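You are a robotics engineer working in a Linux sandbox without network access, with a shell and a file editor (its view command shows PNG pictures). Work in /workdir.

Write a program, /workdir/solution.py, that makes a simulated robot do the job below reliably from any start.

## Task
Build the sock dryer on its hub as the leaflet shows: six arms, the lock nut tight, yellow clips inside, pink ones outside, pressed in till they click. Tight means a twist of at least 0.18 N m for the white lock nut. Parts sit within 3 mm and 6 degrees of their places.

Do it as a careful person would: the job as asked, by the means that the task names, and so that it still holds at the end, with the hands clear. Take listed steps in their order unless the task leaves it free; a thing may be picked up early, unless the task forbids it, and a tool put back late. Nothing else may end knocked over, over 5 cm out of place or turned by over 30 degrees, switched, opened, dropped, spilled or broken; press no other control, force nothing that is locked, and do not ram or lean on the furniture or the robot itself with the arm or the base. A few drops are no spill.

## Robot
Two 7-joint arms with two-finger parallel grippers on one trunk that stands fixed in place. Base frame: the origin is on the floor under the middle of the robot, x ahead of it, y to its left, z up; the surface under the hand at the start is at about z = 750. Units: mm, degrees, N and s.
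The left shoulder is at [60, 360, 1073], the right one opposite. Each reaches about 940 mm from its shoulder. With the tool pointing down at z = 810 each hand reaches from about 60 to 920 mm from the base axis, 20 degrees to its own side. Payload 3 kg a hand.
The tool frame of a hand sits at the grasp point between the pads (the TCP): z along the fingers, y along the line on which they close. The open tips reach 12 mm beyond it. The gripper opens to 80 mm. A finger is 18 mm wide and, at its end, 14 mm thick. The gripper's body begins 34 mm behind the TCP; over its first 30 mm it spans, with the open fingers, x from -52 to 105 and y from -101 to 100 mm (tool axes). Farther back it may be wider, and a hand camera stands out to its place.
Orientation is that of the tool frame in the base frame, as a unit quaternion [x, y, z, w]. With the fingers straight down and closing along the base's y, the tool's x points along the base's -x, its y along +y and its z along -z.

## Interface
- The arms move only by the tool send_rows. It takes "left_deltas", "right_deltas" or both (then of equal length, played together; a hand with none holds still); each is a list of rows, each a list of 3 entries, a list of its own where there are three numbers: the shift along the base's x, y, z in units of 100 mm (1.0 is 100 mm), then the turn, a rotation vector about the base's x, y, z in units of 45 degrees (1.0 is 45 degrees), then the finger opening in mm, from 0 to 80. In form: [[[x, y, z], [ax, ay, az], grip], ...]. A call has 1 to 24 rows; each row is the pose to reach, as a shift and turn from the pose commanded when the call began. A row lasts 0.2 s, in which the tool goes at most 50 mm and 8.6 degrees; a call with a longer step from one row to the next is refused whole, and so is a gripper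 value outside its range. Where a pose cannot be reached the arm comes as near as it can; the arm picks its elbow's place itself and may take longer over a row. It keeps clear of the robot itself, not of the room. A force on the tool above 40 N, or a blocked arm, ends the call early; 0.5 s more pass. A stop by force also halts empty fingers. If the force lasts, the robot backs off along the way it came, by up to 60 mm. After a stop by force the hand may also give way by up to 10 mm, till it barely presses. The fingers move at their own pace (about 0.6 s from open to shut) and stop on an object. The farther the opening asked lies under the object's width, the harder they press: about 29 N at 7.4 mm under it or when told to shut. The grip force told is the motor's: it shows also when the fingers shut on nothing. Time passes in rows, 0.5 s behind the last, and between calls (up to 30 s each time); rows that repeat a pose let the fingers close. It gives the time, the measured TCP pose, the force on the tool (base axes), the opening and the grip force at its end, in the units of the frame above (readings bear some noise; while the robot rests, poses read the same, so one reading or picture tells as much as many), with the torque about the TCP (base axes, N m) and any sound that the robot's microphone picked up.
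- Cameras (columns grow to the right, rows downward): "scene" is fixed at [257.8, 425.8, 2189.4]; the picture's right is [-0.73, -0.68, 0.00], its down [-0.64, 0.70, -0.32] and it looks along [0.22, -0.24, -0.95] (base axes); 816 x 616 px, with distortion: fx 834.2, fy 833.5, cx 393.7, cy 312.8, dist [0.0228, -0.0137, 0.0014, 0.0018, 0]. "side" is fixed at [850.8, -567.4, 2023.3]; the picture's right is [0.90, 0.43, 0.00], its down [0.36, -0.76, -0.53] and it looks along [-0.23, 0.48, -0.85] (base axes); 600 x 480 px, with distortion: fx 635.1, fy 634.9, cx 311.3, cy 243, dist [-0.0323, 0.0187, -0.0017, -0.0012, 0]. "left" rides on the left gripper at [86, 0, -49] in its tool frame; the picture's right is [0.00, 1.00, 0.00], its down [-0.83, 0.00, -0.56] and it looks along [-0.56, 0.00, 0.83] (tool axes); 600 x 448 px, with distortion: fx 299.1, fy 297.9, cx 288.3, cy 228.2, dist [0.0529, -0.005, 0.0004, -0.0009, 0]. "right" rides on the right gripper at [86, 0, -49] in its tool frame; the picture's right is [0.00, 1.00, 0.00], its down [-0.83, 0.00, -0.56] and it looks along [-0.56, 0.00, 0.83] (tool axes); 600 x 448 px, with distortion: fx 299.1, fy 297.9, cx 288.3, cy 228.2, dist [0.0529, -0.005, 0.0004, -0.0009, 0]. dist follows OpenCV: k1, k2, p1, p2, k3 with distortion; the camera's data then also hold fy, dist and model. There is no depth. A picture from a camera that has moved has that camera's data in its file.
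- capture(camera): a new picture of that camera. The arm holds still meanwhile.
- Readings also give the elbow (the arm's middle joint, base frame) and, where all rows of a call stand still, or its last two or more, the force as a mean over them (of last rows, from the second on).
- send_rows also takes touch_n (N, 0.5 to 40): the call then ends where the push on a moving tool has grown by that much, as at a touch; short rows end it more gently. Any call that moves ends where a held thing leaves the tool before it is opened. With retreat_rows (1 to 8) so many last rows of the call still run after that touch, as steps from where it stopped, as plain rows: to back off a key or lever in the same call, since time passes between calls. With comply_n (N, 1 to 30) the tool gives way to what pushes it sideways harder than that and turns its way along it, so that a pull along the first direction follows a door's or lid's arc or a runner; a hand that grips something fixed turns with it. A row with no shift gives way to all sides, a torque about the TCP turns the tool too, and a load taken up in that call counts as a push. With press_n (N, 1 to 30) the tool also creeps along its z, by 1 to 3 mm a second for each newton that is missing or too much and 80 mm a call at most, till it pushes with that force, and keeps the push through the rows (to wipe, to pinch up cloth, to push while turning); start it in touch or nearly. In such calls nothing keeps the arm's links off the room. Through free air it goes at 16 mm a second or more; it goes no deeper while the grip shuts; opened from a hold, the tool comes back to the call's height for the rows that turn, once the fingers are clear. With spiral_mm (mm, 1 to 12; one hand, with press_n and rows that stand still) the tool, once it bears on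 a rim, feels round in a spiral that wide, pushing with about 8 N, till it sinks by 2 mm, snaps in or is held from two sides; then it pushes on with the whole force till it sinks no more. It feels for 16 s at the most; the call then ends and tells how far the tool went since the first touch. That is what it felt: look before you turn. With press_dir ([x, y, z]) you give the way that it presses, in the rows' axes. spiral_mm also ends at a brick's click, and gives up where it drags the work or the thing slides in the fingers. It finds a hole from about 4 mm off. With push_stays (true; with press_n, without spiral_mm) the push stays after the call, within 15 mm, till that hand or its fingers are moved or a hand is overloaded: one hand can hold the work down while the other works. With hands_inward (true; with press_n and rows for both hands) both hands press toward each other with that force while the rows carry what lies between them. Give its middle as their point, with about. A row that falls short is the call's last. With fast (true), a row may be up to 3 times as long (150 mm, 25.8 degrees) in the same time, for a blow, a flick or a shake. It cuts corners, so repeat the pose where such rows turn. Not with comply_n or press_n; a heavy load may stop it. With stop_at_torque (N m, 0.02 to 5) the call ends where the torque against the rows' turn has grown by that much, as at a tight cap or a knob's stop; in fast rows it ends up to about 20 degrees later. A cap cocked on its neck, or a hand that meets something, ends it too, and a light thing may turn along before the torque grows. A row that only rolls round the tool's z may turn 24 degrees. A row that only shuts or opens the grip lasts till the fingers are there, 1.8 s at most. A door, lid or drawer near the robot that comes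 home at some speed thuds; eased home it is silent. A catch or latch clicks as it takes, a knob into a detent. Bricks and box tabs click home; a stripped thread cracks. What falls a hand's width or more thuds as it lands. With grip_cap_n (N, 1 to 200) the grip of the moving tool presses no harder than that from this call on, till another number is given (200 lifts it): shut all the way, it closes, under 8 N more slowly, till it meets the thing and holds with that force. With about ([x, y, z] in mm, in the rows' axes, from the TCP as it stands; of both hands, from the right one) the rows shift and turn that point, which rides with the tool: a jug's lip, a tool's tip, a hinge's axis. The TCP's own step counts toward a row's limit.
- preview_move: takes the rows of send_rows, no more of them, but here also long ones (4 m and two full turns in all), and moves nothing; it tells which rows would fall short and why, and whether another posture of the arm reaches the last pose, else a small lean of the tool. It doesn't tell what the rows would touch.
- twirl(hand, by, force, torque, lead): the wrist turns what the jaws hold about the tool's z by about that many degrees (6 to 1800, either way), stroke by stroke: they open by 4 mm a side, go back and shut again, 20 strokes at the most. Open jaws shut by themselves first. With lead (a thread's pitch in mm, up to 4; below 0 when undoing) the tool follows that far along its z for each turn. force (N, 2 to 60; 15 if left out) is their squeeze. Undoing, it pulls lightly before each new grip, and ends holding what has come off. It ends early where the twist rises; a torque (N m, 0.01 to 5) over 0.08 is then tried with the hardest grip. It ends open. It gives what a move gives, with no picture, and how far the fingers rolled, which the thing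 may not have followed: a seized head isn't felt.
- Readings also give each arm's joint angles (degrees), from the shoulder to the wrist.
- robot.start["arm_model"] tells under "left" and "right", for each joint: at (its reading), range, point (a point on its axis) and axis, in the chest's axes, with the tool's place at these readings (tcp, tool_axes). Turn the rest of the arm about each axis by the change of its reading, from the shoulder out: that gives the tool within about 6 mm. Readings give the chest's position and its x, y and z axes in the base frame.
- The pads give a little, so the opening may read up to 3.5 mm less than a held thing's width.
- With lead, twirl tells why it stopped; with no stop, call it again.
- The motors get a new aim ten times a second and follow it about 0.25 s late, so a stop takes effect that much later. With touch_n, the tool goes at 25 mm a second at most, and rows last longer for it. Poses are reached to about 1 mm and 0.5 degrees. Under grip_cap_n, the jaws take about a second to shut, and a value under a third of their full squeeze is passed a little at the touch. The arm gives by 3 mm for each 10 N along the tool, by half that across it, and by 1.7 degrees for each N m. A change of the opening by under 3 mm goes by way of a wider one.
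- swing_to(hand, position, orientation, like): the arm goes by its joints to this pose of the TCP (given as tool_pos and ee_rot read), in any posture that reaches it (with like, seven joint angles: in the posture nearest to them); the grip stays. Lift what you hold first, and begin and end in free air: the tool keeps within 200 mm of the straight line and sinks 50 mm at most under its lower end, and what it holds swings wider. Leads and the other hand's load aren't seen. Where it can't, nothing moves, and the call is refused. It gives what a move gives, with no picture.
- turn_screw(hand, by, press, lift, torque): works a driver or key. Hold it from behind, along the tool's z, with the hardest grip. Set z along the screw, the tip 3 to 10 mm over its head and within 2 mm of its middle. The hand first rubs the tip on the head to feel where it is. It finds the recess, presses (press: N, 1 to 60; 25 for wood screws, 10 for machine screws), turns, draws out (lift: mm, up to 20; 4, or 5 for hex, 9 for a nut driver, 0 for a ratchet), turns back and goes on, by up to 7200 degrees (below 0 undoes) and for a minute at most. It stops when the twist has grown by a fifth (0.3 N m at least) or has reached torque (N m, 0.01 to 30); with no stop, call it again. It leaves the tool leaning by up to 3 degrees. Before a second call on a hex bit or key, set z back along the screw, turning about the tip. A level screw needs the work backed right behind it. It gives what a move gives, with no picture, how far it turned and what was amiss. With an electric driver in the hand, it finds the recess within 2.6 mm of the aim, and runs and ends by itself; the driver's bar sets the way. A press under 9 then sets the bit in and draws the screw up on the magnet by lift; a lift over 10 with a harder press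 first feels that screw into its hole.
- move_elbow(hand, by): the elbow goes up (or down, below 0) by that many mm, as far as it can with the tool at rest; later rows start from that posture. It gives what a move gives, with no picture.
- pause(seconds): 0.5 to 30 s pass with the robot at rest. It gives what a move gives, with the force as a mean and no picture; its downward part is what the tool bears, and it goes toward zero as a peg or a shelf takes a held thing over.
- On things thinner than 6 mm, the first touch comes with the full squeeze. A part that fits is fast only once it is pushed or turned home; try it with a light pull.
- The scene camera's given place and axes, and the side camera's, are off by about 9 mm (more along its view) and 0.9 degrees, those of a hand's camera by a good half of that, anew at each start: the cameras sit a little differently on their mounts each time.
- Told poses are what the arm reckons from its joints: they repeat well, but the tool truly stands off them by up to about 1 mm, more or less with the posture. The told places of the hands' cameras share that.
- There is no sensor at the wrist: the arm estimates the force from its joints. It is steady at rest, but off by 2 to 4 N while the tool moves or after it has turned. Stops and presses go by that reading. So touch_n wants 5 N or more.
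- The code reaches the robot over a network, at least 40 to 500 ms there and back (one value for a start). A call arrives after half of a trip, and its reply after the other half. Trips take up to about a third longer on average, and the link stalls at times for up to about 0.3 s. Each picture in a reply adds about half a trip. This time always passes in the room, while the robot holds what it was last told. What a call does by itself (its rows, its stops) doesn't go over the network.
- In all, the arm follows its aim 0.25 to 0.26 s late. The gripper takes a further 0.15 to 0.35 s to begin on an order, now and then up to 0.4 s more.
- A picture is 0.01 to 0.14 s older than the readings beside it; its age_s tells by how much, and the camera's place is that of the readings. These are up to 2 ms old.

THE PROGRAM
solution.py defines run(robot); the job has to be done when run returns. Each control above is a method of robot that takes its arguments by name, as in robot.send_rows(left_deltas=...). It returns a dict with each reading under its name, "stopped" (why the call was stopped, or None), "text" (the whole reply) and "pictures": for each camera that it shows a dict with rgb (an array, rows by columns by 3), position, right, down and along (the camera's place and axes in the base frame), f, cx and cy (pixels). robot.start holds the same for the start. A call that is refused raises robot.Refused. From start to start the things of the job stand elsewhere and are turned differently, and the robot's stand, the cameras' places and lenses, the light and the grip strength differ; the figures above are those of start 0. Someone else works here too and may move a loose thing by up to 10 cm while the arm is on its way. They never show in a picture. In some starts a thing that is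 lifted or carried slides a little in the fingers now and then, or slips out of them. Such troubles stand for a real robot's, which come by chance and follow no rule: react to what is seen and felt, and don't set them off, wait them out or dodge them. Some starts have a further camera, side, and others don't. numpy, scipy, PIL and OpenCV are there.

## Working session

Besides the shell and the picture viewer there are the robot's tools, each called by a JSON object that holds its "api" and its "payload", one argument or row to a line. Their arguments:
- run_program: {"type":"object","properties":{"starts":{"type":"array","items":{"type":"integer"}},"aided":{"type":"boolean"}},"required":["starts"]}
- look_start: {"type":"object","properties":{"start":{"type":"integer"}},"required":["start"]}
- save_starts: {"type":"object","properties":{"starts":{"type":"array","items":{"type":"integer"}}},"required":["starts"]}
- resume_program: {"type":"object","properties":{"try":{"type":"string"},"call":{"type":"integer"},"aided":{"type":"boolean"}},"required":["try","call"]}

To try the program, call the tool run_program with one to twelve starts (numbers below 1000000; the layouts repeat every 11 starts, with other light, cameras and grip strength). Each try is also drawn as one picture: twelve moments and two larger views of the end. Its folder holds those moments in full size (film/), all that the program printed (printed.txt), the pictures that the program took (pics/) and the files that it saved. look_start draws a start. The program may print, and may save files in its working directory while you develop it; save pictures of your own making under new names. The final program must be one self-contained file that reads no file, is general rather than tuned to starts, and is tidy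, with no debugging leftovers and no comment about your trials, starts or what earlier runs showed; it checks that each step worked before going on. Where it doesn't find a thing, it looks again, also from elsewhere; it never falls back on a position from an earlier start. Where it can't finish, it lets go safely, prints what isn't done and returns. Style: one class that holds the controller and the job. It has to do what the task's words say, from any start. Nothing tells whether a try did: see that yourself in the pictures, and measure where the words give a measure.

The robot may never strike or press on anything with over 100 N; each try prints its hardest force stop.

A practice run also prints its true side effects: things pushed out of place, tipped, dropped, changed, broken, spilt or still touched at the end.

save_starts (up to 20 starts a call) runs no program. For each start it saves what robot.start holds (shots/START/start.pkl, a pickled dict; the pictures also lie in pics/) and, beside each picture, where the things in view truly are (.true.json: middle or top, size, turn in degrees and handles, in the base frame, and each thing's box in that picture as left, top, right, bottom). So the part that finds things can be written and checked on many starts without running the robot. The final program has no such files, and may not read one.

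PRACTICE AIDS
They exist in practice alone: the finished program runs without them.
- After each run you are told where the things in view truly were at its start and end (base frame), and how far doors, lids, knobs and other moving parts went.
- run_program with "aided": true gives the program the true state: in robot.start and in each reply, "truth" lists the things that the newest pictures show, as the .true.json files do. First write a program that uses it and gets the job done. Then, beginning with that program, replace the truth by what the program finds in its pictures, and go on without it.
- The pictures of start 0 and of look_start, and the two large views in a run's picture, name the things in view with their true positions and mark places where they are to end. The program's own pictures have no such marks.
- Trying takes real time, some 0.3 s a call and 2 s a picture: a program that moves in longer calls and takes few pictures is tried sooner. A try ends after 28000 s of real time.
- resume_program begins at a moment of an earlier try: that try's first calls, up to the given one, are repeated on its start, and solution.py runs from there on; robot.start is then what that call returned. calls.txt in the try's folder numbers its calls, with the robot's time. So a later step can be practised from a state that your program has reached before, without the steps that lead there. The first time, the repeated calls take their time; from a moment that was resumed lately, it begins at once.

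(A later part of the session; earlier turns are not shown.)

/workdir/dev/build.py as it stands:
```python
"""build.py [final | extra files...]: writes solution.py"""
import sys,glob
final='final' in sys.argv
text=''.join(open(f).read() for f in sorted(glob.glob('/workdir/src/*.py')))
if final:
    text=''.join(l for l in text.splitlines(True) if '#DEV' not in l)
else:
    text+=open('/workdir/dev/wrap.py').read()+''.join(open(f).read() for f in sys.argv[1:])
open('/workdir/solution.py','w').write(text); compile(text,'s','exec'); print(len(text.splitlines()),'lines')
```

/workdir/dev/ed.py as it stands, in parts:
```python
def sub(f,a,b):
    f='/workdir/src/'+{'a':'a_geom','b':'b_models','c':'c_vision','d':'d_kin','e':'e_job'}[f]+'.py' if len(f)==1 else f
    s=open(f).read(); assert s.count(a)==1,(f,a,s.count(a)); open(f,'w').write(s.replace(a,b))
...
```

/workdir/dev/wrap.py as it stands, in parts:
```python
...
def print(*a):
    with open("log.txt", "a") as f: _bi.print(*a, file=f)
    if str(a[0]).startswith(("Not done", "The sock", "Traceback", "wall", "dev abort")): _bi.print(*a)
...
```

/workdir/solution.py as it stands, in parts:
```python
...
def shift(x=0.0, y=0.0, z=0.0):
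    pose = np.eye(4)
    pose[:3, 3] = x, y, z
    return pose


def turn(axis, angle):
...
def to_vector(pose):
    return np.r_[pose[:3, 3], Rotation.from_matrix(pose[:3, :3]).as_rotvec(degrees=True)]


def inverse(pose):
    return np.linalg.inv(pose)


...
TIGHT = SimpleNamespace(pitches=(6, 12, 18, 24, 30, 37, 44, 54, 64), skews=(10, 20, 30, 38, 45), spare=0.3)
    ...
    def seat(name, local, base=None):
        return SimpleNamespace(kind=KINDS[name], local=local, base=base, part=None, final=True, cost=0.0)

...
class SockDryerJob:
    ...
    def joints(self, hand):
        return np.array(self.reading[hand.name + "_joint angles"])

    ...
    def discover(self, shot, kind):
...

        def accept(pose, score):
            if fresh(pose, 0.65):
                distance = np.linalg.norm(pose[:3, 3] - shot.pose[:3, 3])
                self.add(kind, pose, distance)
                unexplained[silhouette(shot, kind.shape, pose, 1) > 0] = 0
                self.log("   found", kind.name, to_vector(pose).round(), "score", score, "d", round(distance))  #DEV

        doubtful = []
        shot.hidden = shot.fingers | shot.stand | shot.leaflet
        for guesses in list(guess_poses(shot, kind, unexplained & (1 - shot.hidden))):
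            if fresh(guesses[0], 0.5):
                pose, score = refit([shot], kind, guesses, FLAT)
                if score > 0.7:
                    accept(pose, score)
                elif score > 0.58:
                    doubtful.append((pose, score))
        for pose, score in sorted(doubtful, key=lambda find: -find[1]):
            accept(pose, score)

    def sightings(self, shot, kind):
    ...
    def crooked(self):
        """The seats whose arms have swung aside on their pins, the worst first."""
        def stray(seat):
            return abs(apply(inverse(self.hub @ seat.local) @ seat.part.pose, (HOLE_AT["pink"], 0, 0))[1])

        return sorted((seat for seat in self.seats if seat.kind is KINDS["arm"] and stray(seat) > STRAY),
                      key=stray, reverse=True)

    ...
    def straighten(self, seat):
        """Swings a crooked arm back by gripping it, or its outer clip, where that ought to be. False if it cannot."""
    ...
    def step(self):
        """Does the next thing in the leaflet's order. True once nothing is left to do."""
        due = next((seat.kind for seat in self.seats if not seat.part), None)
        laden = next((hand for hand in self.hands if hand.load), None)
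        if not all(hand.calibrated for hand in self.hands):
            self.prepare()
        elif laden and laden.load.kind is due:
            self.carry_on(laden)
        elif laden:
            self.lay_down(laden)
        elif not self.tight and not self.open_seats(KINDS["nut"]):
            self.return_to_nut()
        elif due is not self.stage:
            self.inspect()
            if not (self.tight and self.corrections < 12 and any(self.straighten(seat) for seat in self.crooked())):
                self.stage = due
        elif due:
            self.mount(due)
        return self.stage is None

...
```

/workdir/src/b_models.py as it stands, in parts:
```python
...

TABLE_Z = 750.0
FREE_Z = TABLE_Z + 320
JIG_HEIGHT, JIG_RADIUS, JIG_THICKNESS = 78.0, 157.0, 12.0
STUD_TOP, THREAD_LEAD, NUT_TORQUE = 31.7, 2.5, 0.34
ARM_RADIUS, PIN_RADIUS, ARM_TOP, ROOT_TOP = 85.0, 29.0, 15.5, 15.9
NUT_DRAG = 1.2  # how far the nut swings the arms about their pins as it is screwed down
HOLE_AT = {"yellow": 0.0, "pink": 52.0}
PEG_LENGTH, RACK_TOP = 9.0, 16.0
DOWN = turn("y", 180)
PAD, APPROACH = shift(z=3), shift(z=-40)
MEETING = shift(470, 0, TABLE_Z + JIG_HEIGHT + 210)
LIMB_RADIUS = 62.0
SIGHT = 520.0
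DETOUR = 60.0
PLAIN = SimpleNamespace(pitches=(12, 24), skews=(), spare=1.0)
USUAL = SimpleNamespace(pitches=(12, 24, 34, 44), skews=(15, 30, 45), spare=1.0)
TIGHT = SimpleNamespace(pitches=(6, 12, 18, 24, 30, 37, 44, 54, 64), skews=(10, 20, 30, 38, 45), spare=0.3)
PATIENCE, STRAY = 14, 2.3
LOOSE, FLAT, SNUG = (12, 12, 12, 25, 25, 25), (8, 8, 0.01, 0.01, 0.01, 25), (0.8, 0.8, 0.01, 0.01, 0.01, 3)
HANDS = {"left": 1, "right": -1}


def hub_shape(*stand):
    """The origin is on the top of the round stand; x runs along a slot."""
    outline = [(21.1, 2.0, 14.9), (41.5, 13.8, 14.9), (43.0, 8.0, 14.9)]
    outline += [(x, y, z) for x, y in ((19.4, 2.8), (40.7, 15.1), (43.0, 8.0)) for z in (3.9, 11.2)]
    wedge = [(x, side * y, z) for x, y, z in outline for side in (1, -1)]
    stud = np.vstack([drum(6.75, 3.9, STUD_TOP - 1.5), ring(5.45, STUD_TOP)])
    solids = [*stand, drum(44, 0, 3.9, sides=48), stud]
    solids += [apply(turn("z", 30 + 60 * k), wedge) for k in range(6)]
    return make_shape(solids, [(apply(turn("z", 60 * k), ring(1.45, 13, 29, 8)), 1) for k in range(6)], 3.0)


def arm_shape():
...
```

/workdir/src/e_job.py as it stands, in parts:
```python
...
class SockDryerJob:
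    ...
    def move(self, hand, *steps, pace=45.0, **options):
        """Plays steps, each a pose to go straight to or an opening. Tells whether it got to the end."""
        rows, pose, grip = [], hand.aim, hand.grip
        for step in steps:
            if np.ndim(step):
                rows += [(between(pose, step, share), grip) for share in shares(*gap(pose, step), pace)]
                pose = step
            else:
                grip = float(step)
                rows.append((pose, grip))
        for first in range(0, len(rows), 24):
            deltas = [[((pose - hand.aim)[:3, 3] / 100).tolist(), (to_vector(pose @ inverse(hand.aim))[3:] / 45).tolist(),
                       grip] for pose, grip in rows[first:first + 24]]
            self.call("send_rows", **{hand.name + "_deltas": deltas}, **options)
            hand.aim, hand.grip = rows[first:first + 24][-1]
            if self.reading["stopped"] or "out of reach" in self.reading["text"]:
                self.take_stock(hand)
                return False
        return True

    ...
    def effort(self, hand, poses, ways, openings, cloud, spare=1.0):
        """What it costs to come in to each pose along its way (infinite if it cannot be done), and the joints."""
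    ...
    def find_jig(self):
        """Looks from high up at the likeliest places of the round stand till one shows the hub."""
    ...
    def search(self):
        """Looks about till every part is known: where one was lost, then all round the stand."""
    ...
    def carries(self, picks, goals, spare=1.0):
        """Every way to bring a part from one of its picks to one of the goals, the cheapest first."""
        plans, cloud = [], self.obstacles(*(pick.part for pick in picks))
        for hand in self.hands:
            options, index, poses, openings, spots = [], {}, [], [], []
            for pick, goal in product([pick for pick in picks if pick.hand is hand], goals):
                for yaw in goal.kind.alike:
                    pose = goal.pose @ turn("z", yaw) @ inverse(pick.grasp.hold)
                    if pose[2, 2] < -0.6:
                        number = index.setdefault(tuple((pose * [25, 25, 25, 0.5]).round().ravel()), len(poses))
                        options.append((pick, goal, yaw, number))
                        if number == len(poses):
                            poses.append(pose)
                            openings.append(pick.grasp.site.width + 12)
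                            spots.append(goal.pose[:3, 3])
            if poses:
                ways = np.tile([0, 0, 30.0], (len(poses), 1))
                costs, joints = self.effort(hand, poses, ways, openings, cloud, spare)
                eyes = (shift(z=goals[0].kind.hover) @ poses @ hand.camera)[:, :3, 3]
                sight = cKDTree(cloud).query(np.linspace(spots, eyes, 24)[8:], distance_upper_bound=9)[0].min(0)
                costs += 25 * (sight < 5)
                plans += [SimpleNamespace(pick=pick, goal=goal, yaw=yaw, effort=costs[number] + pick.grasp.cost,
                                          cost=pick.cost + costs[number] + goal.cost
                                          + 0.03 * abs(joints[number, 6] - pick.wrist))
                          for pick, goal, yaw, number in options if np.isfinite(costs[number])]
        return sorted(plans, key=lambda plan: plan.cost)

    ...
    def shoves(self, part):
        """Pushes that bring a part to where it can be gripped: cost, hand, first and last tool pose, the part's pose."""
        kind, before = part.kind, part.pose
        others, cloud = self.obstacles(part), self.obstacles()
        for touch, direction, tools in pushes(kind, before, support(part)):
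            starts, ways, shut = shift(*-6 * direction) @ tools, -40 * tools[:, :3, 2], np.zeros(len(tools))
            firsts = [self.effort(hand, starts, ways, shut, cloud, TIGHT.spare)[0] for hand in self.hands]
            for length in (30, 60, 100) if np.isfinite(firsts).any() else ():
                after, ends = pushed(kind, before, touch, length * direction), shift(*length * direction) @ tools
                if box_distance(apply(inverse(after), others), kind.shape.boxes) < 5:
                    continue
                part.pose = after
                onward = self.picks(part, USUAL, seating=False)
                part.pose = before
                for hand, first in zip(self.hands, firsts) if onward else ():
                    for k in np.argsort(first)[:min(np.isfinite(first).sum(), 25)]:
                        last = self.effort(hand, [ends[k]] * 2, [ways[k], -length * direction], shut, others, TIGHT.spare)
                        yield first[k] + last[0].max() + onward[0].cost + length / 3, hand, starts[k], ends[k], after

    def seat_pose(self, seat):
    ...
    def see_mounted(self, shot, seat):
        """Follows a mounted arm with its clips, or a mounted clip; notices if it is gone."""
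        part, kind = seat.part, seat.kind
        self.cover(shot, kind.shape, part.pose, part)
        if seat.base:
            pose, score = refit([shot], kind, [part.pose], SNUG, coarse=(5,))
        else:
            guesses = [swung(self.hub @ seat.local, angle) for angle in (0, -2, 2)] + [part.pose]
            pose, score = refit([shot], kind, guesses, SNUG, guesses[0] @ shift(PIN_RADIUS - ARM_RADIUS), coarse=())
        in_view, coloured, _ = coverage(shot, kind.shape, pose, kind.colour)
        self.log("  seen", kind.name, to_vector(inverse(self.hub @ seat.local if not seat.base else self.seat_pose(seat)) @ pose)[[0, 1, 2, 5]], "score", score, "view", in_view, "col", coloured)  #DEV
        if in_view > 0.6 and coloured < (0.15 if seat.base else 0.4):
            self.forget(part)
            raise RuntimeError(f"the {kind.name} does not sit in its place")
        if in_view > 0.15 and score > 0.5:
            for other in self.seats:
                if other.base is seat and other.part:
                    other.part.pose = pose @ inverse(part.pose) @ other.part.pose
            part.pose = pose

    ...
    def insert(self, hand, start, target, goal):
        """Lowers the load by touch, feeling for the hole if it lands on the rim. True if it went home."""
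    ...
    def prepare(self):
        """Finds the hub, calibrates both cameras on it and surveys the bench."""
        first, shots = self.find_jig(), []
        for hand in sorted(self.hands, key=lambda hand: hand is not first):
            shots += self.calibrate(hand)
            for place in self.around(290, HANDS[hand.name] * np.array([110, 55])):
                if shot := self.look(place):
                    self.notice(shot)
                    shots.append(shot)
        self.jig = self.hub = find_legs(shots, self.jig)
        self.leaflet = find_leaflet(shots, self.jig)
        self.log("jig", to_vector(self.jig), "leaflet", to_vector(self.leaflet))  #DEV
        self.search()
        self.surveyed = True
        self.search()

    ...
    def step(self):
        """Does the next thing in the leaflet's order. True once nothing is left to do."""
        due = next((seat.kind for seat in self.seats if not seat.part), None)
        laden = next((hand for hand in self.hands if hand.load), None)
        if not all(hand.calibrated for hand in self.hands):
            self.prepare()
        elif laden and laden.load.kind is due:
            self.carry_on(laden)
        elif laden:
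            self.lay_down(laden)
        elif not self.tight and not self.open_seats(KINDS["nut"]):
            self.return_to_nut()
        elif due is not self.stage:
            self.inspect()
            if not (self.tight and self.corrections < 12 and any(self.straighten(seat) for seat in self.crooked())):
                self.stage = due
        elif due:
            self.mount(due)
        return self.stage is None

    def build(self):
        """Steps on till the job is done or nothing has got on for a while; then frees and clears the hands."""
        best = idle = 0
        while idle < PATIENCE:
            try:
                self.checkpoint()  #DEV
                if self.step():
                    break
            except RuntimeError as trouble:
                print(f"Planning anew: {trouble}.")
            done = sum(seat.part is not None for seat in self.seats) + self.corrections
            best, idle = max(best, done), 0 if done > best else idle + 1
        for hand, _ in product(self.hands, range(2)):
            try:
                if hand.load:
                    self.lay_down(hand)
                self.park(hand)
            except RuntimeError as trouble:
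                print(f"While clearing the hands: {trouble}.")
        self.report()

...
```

View /workdir/v/a.png

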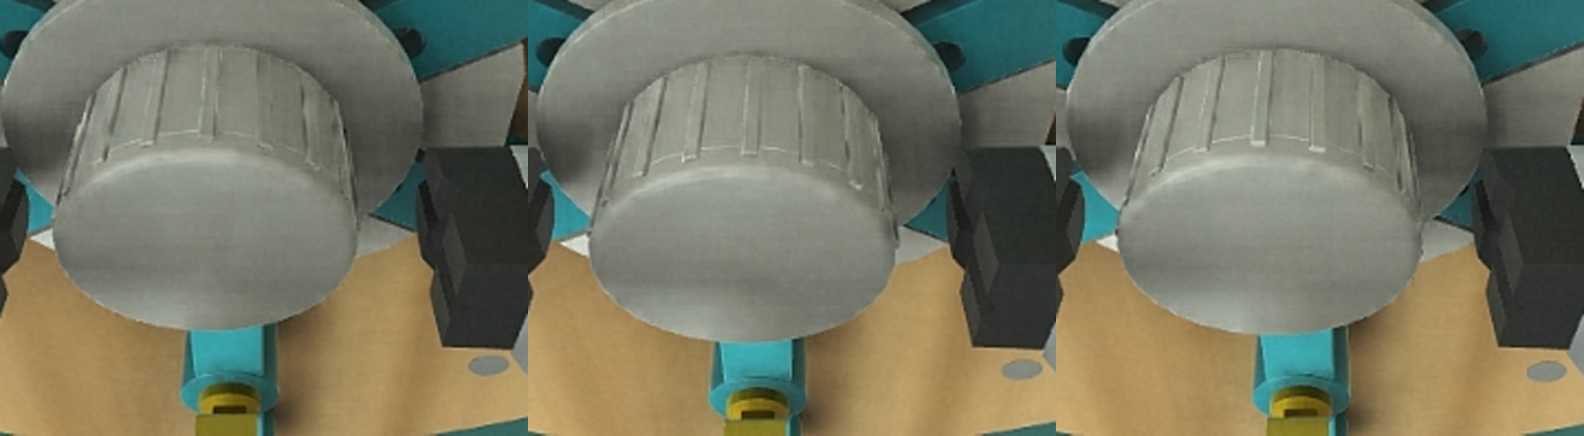

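```bash
cd /workdir && grep -n -B8 -A14 "yellow clip is not where" runs/013_start26/log.txt | cut -c1-220; echo; grep -n -E "again|found|look" runs/013_start27/log.txt | cut -c1-200
```

```text
124-[151 616s]   seen arm [-0.31 -0.71 -0.   -0.73] score 0.75 view 0.85 col 0.97
125-[151 616s]   seen arm [-0.42 -0.53 -0.   -0.25] score 0.68 view 0.84 col 0.93
126-[151 616s]   seen arm [-0.02 -0.58 -0.   -0.15] score 0.75 view 0.83 col 0.93
127-[151 616s]   seen arm [ 0.27 -0.11 -0.    0.23] score 0.72 view 0.86 col 0.92
128-[151 616s]   seen arm [ 0.1   0.12 -0.    0.42] score 0.65 view 0.84 col 0.92
129-[151 616s]   seen arm [-0.03  0.15 -0.    0.33] score 0.78 view 0.86 col 0.97
130-[151 616s] PICK yellow clip right [ 609. -259.  766.   -0.    0.   14.] site (0, 0, 38) [0. 1. 0.] lean 12 twist 0 cost 19
131-[154 626s]   hover [ -0.38  -0.07  -0.08   2.35  -0.   -11.07] d 147.93 known True
132:Planning anew: the yellow clip is not where it was seen.
133-[154 626s] PICK yellow clip right [ 598. -216.  766.   -0.   -0.   13.] site (0, 0, 38) [0. 1. 0.] lean 12 twist 0 cost 20
134-[156 632s]   hover [-0.09  0.28 -0.02  0.21 -0.   -0.99] d 148.52 known True
135-[157 637s]   grip 11.8 20.4 [-1.6  1.   1.3] [ 0.52  0.1   0.25 -0.03  0.26  0.14]
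136-[158 638s]   to seat [596.  92.] cost 22
137-[160 642s]   load [-1.02 -0.04  0.39 -0.03  0.66 -0.01] score 0.88 merit 0.86 0.86
138-[160 642s]   seen arm [-0.41 -0.69  0.   -0.43] score 0.87 view 0.68 col 0.97
139-    [161] send_rows:  | heard: snap
140-[161 646s]   insert [-0.09 -0.26 -0.52] F [ 0.4 -0.5  1.8] snap
141-[164 650s]   seen yellow clip [  -0.24   -0.06    0.   -179.54] score 0.85 view 1.0 col 0.93
142-[164 650s] PICK yellow clip right [ 610. -259.  766.   -0.   -0.   26.] site (0, 0, 38) [0. 1. 0.] lean 0 twist 0 cost 12
143-[166 656s]   hover [ 0.23 -0.16  0.    0.   -0.    0.59] d 146.21 known True
144-[167 660s]   grip 11.8 19.6 [-0.8  0.5  0.8] [-0.52 -1.17  0.33 -0.02  0.11  0.02]
145-[168 662s]   to seat [672. -35.] cost 13
146-[170 666s]   load [ 0.58 -0.03  0.    0.02 -0.6  -0.02] score 0.75 merit 0.75 0.79

2:[13 28s]    found arm [ 473.  148.  750.   -0.   -0. -107.] score 0.96 d 304
3:[13 28s]    found arm [550. 250. 750.   0.  -0.   4.] score 0.89 d 372
4:[13 28s]    found arm [554. 140. 750.   0.  -0. -78.] score 0.95 d 340
5:[13 28s]    found arm [588. 300. 750.   0.   0.  -8.] score 0.89 d 416
6:[13 28s]    found arm [748. 116. 750.  -0.  -0. 150.] score 0.73 d 476
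7:[13 28s]    found arm [781. 236. 750.  -0.  -0.  94.] score 0.92 d 524
8:[15 32s]    found lock nut [784.  13. 750.  -0.  -0.  -9.] score 0.78 d 354
10:[27 61s]    found yellow clip [ 469. -287.  766.    0.   -0.   -3.] score 0.96 d 284
11:[27 61s]    found yellow clip [ 514. -279.  766.    0.   -0.    0.] score 0.92 d 305
12:[27 61s]    found yellow clip [ 522. -324.  766.   -0.   -0.    8.] score 0.78 d 312
13:[27 61s]    found yellow clip [ 477. -331.  766.   -0.    0.    5.] score 0.75 d 292
14:[27 61s]    found yellow clip [ 484. -376.  766.   -0.   -0.   14.] score 0.72 d 307
15:[27 61s]    found yellow clip [ 530. -368.  766.   -0.   -0.   17.] score 0.66 d 326
16:[27 61s]    found pink clip [ 607. -316.  766.   -0.   -0.    4.] score 0.79 d 364
17:[27 61s]    found pink clip [ 666. -340.  766.   -0.   -0.   20.] score 0.72 d 410
18:[27 61s]    found pink clip [ 649. -299.  766.   -0.   -0.    9.] score 0.69 d 393
19:[27 61s]    found pink clip [ 641. -399.  766.   -0.    0.   19.] score 0.63 d 405
20:[27 61s]    found pink clip [ 624. -358.  766.   -0.   -0.   15.] score 0.61 d 383
21:[29 66s]    found pink clip [ 685. -381.  766.   -0.   -0.   32.] score 0.72 d 280
80:[95 206s]    again pink clip [ 650. -300.  766.    0.   -0.   61.] score 0.05 view 0.86 col 0.09 d 444 moved [ 2.86 47.34]
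81:[95 206s]    again yellow clip [ 518. -274.  766.    0.   -0.   16.] score 0.44 view 0.84 col 0.69 d 498 moved [ 6.65 16.26]
82:[95 206s]    again pink clip [ 634. -362.  766.   -0.    0.   99.] score 0.08 view 0.85 col 0.08 d 509 moved [10.11 82.74]
83:[95 206s]    again pink clip [ 683. -381.  766.   -0.   -0.   41.] score 0.54 view 0.85 col 0.74 d 512 moved [1.74 8.66]
91:[106 230s] look [ 650. -298.  750.] [0, 0, 0, 2]
92:[106 230s]    found pink clip [ 624. -357.  766.   -0.   -0.   17.] score 0.73 d 316
93:[106 230s]    found pink clip [ 650. -299.  766.   -0.   -0.    5.] score 0.78 d 324
204:[181 568s]    again pink clip [ 657. -297.  766.   -0.   -0.   11.] score 0.76 view 0.75 col 0.85 d 239 moved [7.57 6.39]
214:[191 586s]    again pink clip [ 624. -358.  766.   -0.   -0.   17.] score 0.54 view 0.83 col 0.79 d 207 moved [0.94 0.05]
```

```bash
cd /workdir && python3 - <<'EOF'
import re,glob,numpy as np
rows={}
for f in glob.glob('runs/01[123]_*/log.txt'):
    for l in open(f):
        m=re.search(r'seen (arm|yellow clip|pink clip) \[(.*?)\] score (\S+) view (\S+) col (\S+)',l)
        if m: rows.setdefault(m[1],[]).append((float(m[5]),float(m[4]),float(m[3]),f,l[:12]))
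for k,v in rows.items():
    v=[r for r in v if r[1]>0.5]; v.sort(); print(k,len(v)); [print('  ',r) for r in v[:6]]
EOF
```

```text
arm 1091
   (0.81, 0.51, 0.7, 'runs/012_start4/log.txt', '[402 1224s] ')
   (0.83, 0.68, 0.77, 'runs/013_start27/log.txt', '[231 661s]  ')
   (0.84, 0.64, 0.78, 'runs/013_start31/log.txt', '[214 712s]  ')
   (0.84, 0.65, 0.77, 'runs/011_start12/log.txt', '[181 575s]  ')
   (0.84, 1.0, 0.21, 'runs/011_start19/log.txt', '[44 123s]   ')
   (0.85, 0.62, 0.76, 'runs/011_start16/log.txt', '[229 676s]  ')
yellow clip 545
   (0.42, 1.0, 0.28, 'runs/013_start26/log.txt', '[217 781s]  ')
   (0.42, 1.0, 0.36, 'runs/011_start16/log.txt', '[223 660s]  ')
   (0.44, 1.0, 0.37, 'runs/011_start16/log.txt', '[292 804s]  ')
   (0.46, 1.0, 0.3, 'runs/012_start6/log.txt', '[229 704s]  ')
   (0.46, 1.0, 0.37, 'runs/011_start16/log.txt', '[204 616s]  ')
   (0.47, 1.0, 0.38, 'runs/011_start21/log.txt', '[225 704s]  ')
pink clip 327
   (0.68, 1.0, 0.15, 'runs/011_start16/log.txt', '[259 737s]  ')
   (0.78, 1.0, 0.53, 'runs/013_start11/log.txt', '[263 726s]  ')
   (0.78, 1.0, 0.72, 'runs/011_start20/log.txt', '[252 705s]  ')
   (0.8, 0.88, 0.53, 'runs/013_start25/log.txt', '[260 743s]  ')
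   (0.82, 1.0, 0.59, 'runs/013_start21/log.txt', '[305 964s]  ')
   (0.82, 1.0, 0.62, 'runs/012_start4/log.txt', '[288 895s]  ')
```

```bash
cd /workdir && cat dev/ed.py && python3 - <<'EOF'
import sys; sys.path.insert(0,'dev')
from ed import sub
f='src/e_job.py'
sub(f,'''            deltas = [[((pose - hand.aim)[:3, 3] / 100).tolist(), (to_vector(pose @ inverse(hand.aim))[3:] / 45).tolist(),
                       grip] for pose, grip in rows[first:first + 24]]
''','''            deltas = [[((pose - hand.aim)[:3, 3] / 100).tolist(),
                       (to_vector(pose @ inverse(hand.aim))[3:] / 45).tolist(), grip]
                      for pose, grip in rows[first:first + 24]]
''')
sub(f,'''        """Pushes that bring a part to where it can be gripped: cost, hand, first and last tool pose, the part's pose."""
''','''        """Pushes that bring a part to where it can be gripped: cost, hand, first and last tool pose, outcome."""
''')
sub(f,'''                        last = self.effort(hand, [ends[k]] * 2, [ways[k], -length * direction], shut, others, TIGHT.spare)
                        yield first[k] + last[0].max() + onward[0].cost + length / 3, hand, starts[k], ends[k], after
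''','''                        paths = [ways[k], -length * direction]
                        last = self.effort(hand, [ends[k]] * 2, paths, shut, others, TIGHT.spare)[0].max()
                        yield first[k] + last + onward[0].cost + length / 3, hand, starts[k], ends[k], after
''')
sub(f,'''        if in_view > 0.6 and coloured < (0.15 if seat.base else 0.4):
''','''        clamped = self.tight and not seat.base
        if in_view > 0.6 and coloured < (0.15 if seat.base else 0.4) and not clamped:
''')
sub(f,'''        first, shots = self.find_jig(), []
''','''        for hand in self.hands:
            hand.offset, hand.bias, hand.calibrated = np.zeros(3), np.zeros(3), False
        first, shots = self.find_jig(), []
''')
sub(f,'''        if not all(hand.calibrated for hand in self.hands):
            self.prepare()
''','''        if not self.surveyed:
            self.prepare()
''')
sub(f,'''            except RuntimeError as trouble:
                print(f"Planning anew''','''            except SETBACKS as trouble:
                print(f"Planning anew''')
sub(f,'''            except RuntimeError as trouble:
                print(f"While clearing''','''            except SETBACKS as trouble:
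                print(f"While clearing''')
EOF
python3 dev/build.py final; awk 'length>120{print FILENAME": "FNR": "length}' solution.py
python3 - <<'EOF'
import ast,re
src=open('/workdir/solution.py').read(); t=ast.parse(src)
names=[n.name for n in ast.walk(t) if isinstance(n,ast.FunctionDef)]
for n in t.body:
    if isinstance(n,ast.Assign):
        names+=[x.id for tg in n.targets for x in ast.walk(tg) if isinstance(x,ast.Name)]
    if isinstance(n,(ast.Import,ast.ImportFrom)): names+=[a.asname or a.name for a in n.names]
for n in set(names):
    if len(re.findall(r'\b'+n+r'\b',src))<2: print('unused',n)
for fn in ast.walk(t):
    if isinstance(fn,ast.FunctionDef):
        st={x.id for x in ast.walk(fn) if isinstance(x,ast.Name) and isinstance(x.ctx,ast.Store)}|{a.arg for a in fn.args.args}
        ld={x.id for x in ast.walk(fn) if isinstance(x,ast.Name) and isinstance(x.ctx,ast.Load)}
        if st-ld-{'_'}: print(fn.name,st-ld)
kw={k.arg for c in ast.walk(t) if isinstance(c,ast.Call) and getattr(c.func,'id','') in('SimpleNamespace','dict') for k in c.keywords if k.arg}
kw|={x.attr for x in ast.walk(t) if isinstance(x,ast.Attribute) and isinstance(x.ctx,ast.Store)}
ld={x.attr for x in ast.walk(t) if isinstance(x,ast.Attribute) and isinstance(x.ctx,ast.Load)}
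print('attrs never read',kw-ld)
EOF
```

```text
def sub(f,a,b):
    f='/workdir/src/'+{'a':'a_geom','b':'b_models','c':'c_vision','d':'d_kin','e':'e_job'}[f]+'.py' if len(f)==1 else f
    s=open(f).read(); assert s.count(a)==1,(f,a,s.count(a)); open(f,'w').write(s.replace(a,b))
def put(f,name,text):
    """Replaces the function or method of this name."""
    import ast
    f='/workdir/src/'+{'a':'a_geom','b':'b_models','c':'c_vision','d':'d_kin','e':'e_job'}[f]+'.py'
    s=open(f).read(); L=s.splitlines(True)
    n=[x for x in ast.walk(ast.parse(s)) if isinstance(x,ast.FunctionDef) and x.name==name]; assert len(n)==1,(name,len(n)); n=n[0]
    a=min([n.lineno]+[d.lineno for d in n.decorator_list])-1; b=n.end_lineno
    if not text.strip():
        while b<len(L) and not L[b].strip(): b+=1
        open(f,'w').write(''.join(L[:a]+L[b:]).rstrip('\n')+'\n')
    else: open(f,'w').write(''.join(L[:a])+text.strip('\n')+'\n'+''.join(L[b:]))
1924 lines
unused __init__
unused run
accept {'score'}
attrs never read set()
```

```bash
cd /workdir && python3 - <<'EOF'
import sys; sys.path.insert(0,'dev')
from ed import sub
s=open('src/b_models.py').read()
a=s.index('TABLE_Z = 750.0'); b=s.index('def hub_shape')
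s=s[:a]+'''TABLE_Z = 750.0
FREE_Z = TABLE_Z + 320  # a tool at this height clears everything on the bench
JIG_HEIGHT, JIG_RADIUS, JIG_THICKNESS = 78.0, 157.0, 12.0  # the round stand that carries the hub
STUD_TOP, THREAD_LEAD = 31.7, 2.5
NUT_TORQUE = 0.34  # N m; leaves room over 0.18 for the error of the wrist's estimate
NUT_DRAG = 1.2  # how far the nut swings the arms about their pins as it is screwed down
ARM_RADIUS, PIN_RADIUS, ARM_TOP, ROOT_TOP = 85.0, 29.0, 15.5, 15.9
HOLE_AT = {"yellow": 0.0, "pink": 52.0}  # along an arm
PEG_LENGTH, RACK_TOP = 9.0, 16.0
STRAY = 2.3  # an arm whose outer hole stands farther aside than this is straightened

HANDS = {"left": 1, "right": -1}
DOWN = turn("y", 180)
PAD, APPROACH = shift(z=3), shift(z=-40)  # in the tool frame: the middle of the pads, the stop before a grasp
MEETING = shift(470, 0, TABLE_Z + JIG_HEIGHT + 210)  # where one hand passes a part to the other
LIMB_RADIUS = 62.0
SIGHT = 520.0  # how far a hand's camera makes out a part

# How far a fit may move a pose along and about three axes: freely, on a level, or within the play of a seat.
LOOSE, FLAT, SNUG = (12, 12, 12, 25, 25, 25), (8, 8, 0.01, 0.01, 0.01, 25), (0.8, 0.8, 0.01, 0.01, 0.01, 3)

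# Ever wider choices of grasps; spare scales the margins kept to obstacles and to the ends of the joints.
PLAIN = SimpleNamespace(pitches=(12, 24), skews=(), spare=1.0)
USUAL = SimpleNamespace(pitches=(12, 24, 34, 44), skews=(15, 30, 45), spare=1.0)
TIGHT = SimpleNamespace(pitches=(6, 12, 18, 24, 30, 37, 44, 54, 64), skews=(10, 20, 30, 38, 45), spare=0.3)

DETOUR = 60.0  # what it costs a plan to set a part down on the way
PATIENCE = 14  # steps in a row that may pass without progress
MOST_CORRECTIONS = 12
SETBACKS = (RuntimeError, ValueError, cv2.error)  # a step that went wrong, or a picture that could not be read


'''+s[b:]
open('src/b_models.py','w').write(s)
sub('e','''        def accept(pose, score):
''','''        def accept(pose):
''')
sub('e','''to_vector(pose).round(), "score", score, "d", round(distance))  #DEV

        doubtful''','''to_vector(pose).round(), "d", round(distance))  #DEV

        doubtful''')
sub('e','''                    accept(pose, score)
                elif''','''                    accept(pose)
                elif''')
sub('e','''        for pose, score in sorted(doubtful, key=lambda find: -find[1]):
            accept(pose, score)
''','''        for pose, _ in sorted(doubtful, key=lambda find: -find[1]):
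            accept(pose)
''')
sub('e','''            if not (self.tight and self.corrections < 12 and any(self.straighten(seat) for seat in self.crooked())):
                self.stage = due
''','''            crooked = self.crooked() if self.tight and self.corrections < MOST_CORRECTIONS else []
            if not any(self.straighten(seat) for seat in crooked):
                self.stage = due
''')
EOF
python3 dev/build.py final; awk 'length>120{print FILENAME": "FNR": "length}' solution.py; python3 dev/build.py; python3 -c "
import sys; sys.path.insert(0,'/workdir'); import solution"; rm -rf __pycache__; du -sh runs; df -h . | tail -1
```

```text
1935 lines
2027 lines
2.8G	runs
/dev/vda        252G  5.8G   76G   8% /
```

```bash
cd /workdir && sed -i 's/^MOST_CORRECTIONS = 12/MOST_CORRECTIONS = 18  # of crooked arms/' src/b_models.py && python3 dev/build.py
```

```text
2027 lines
```

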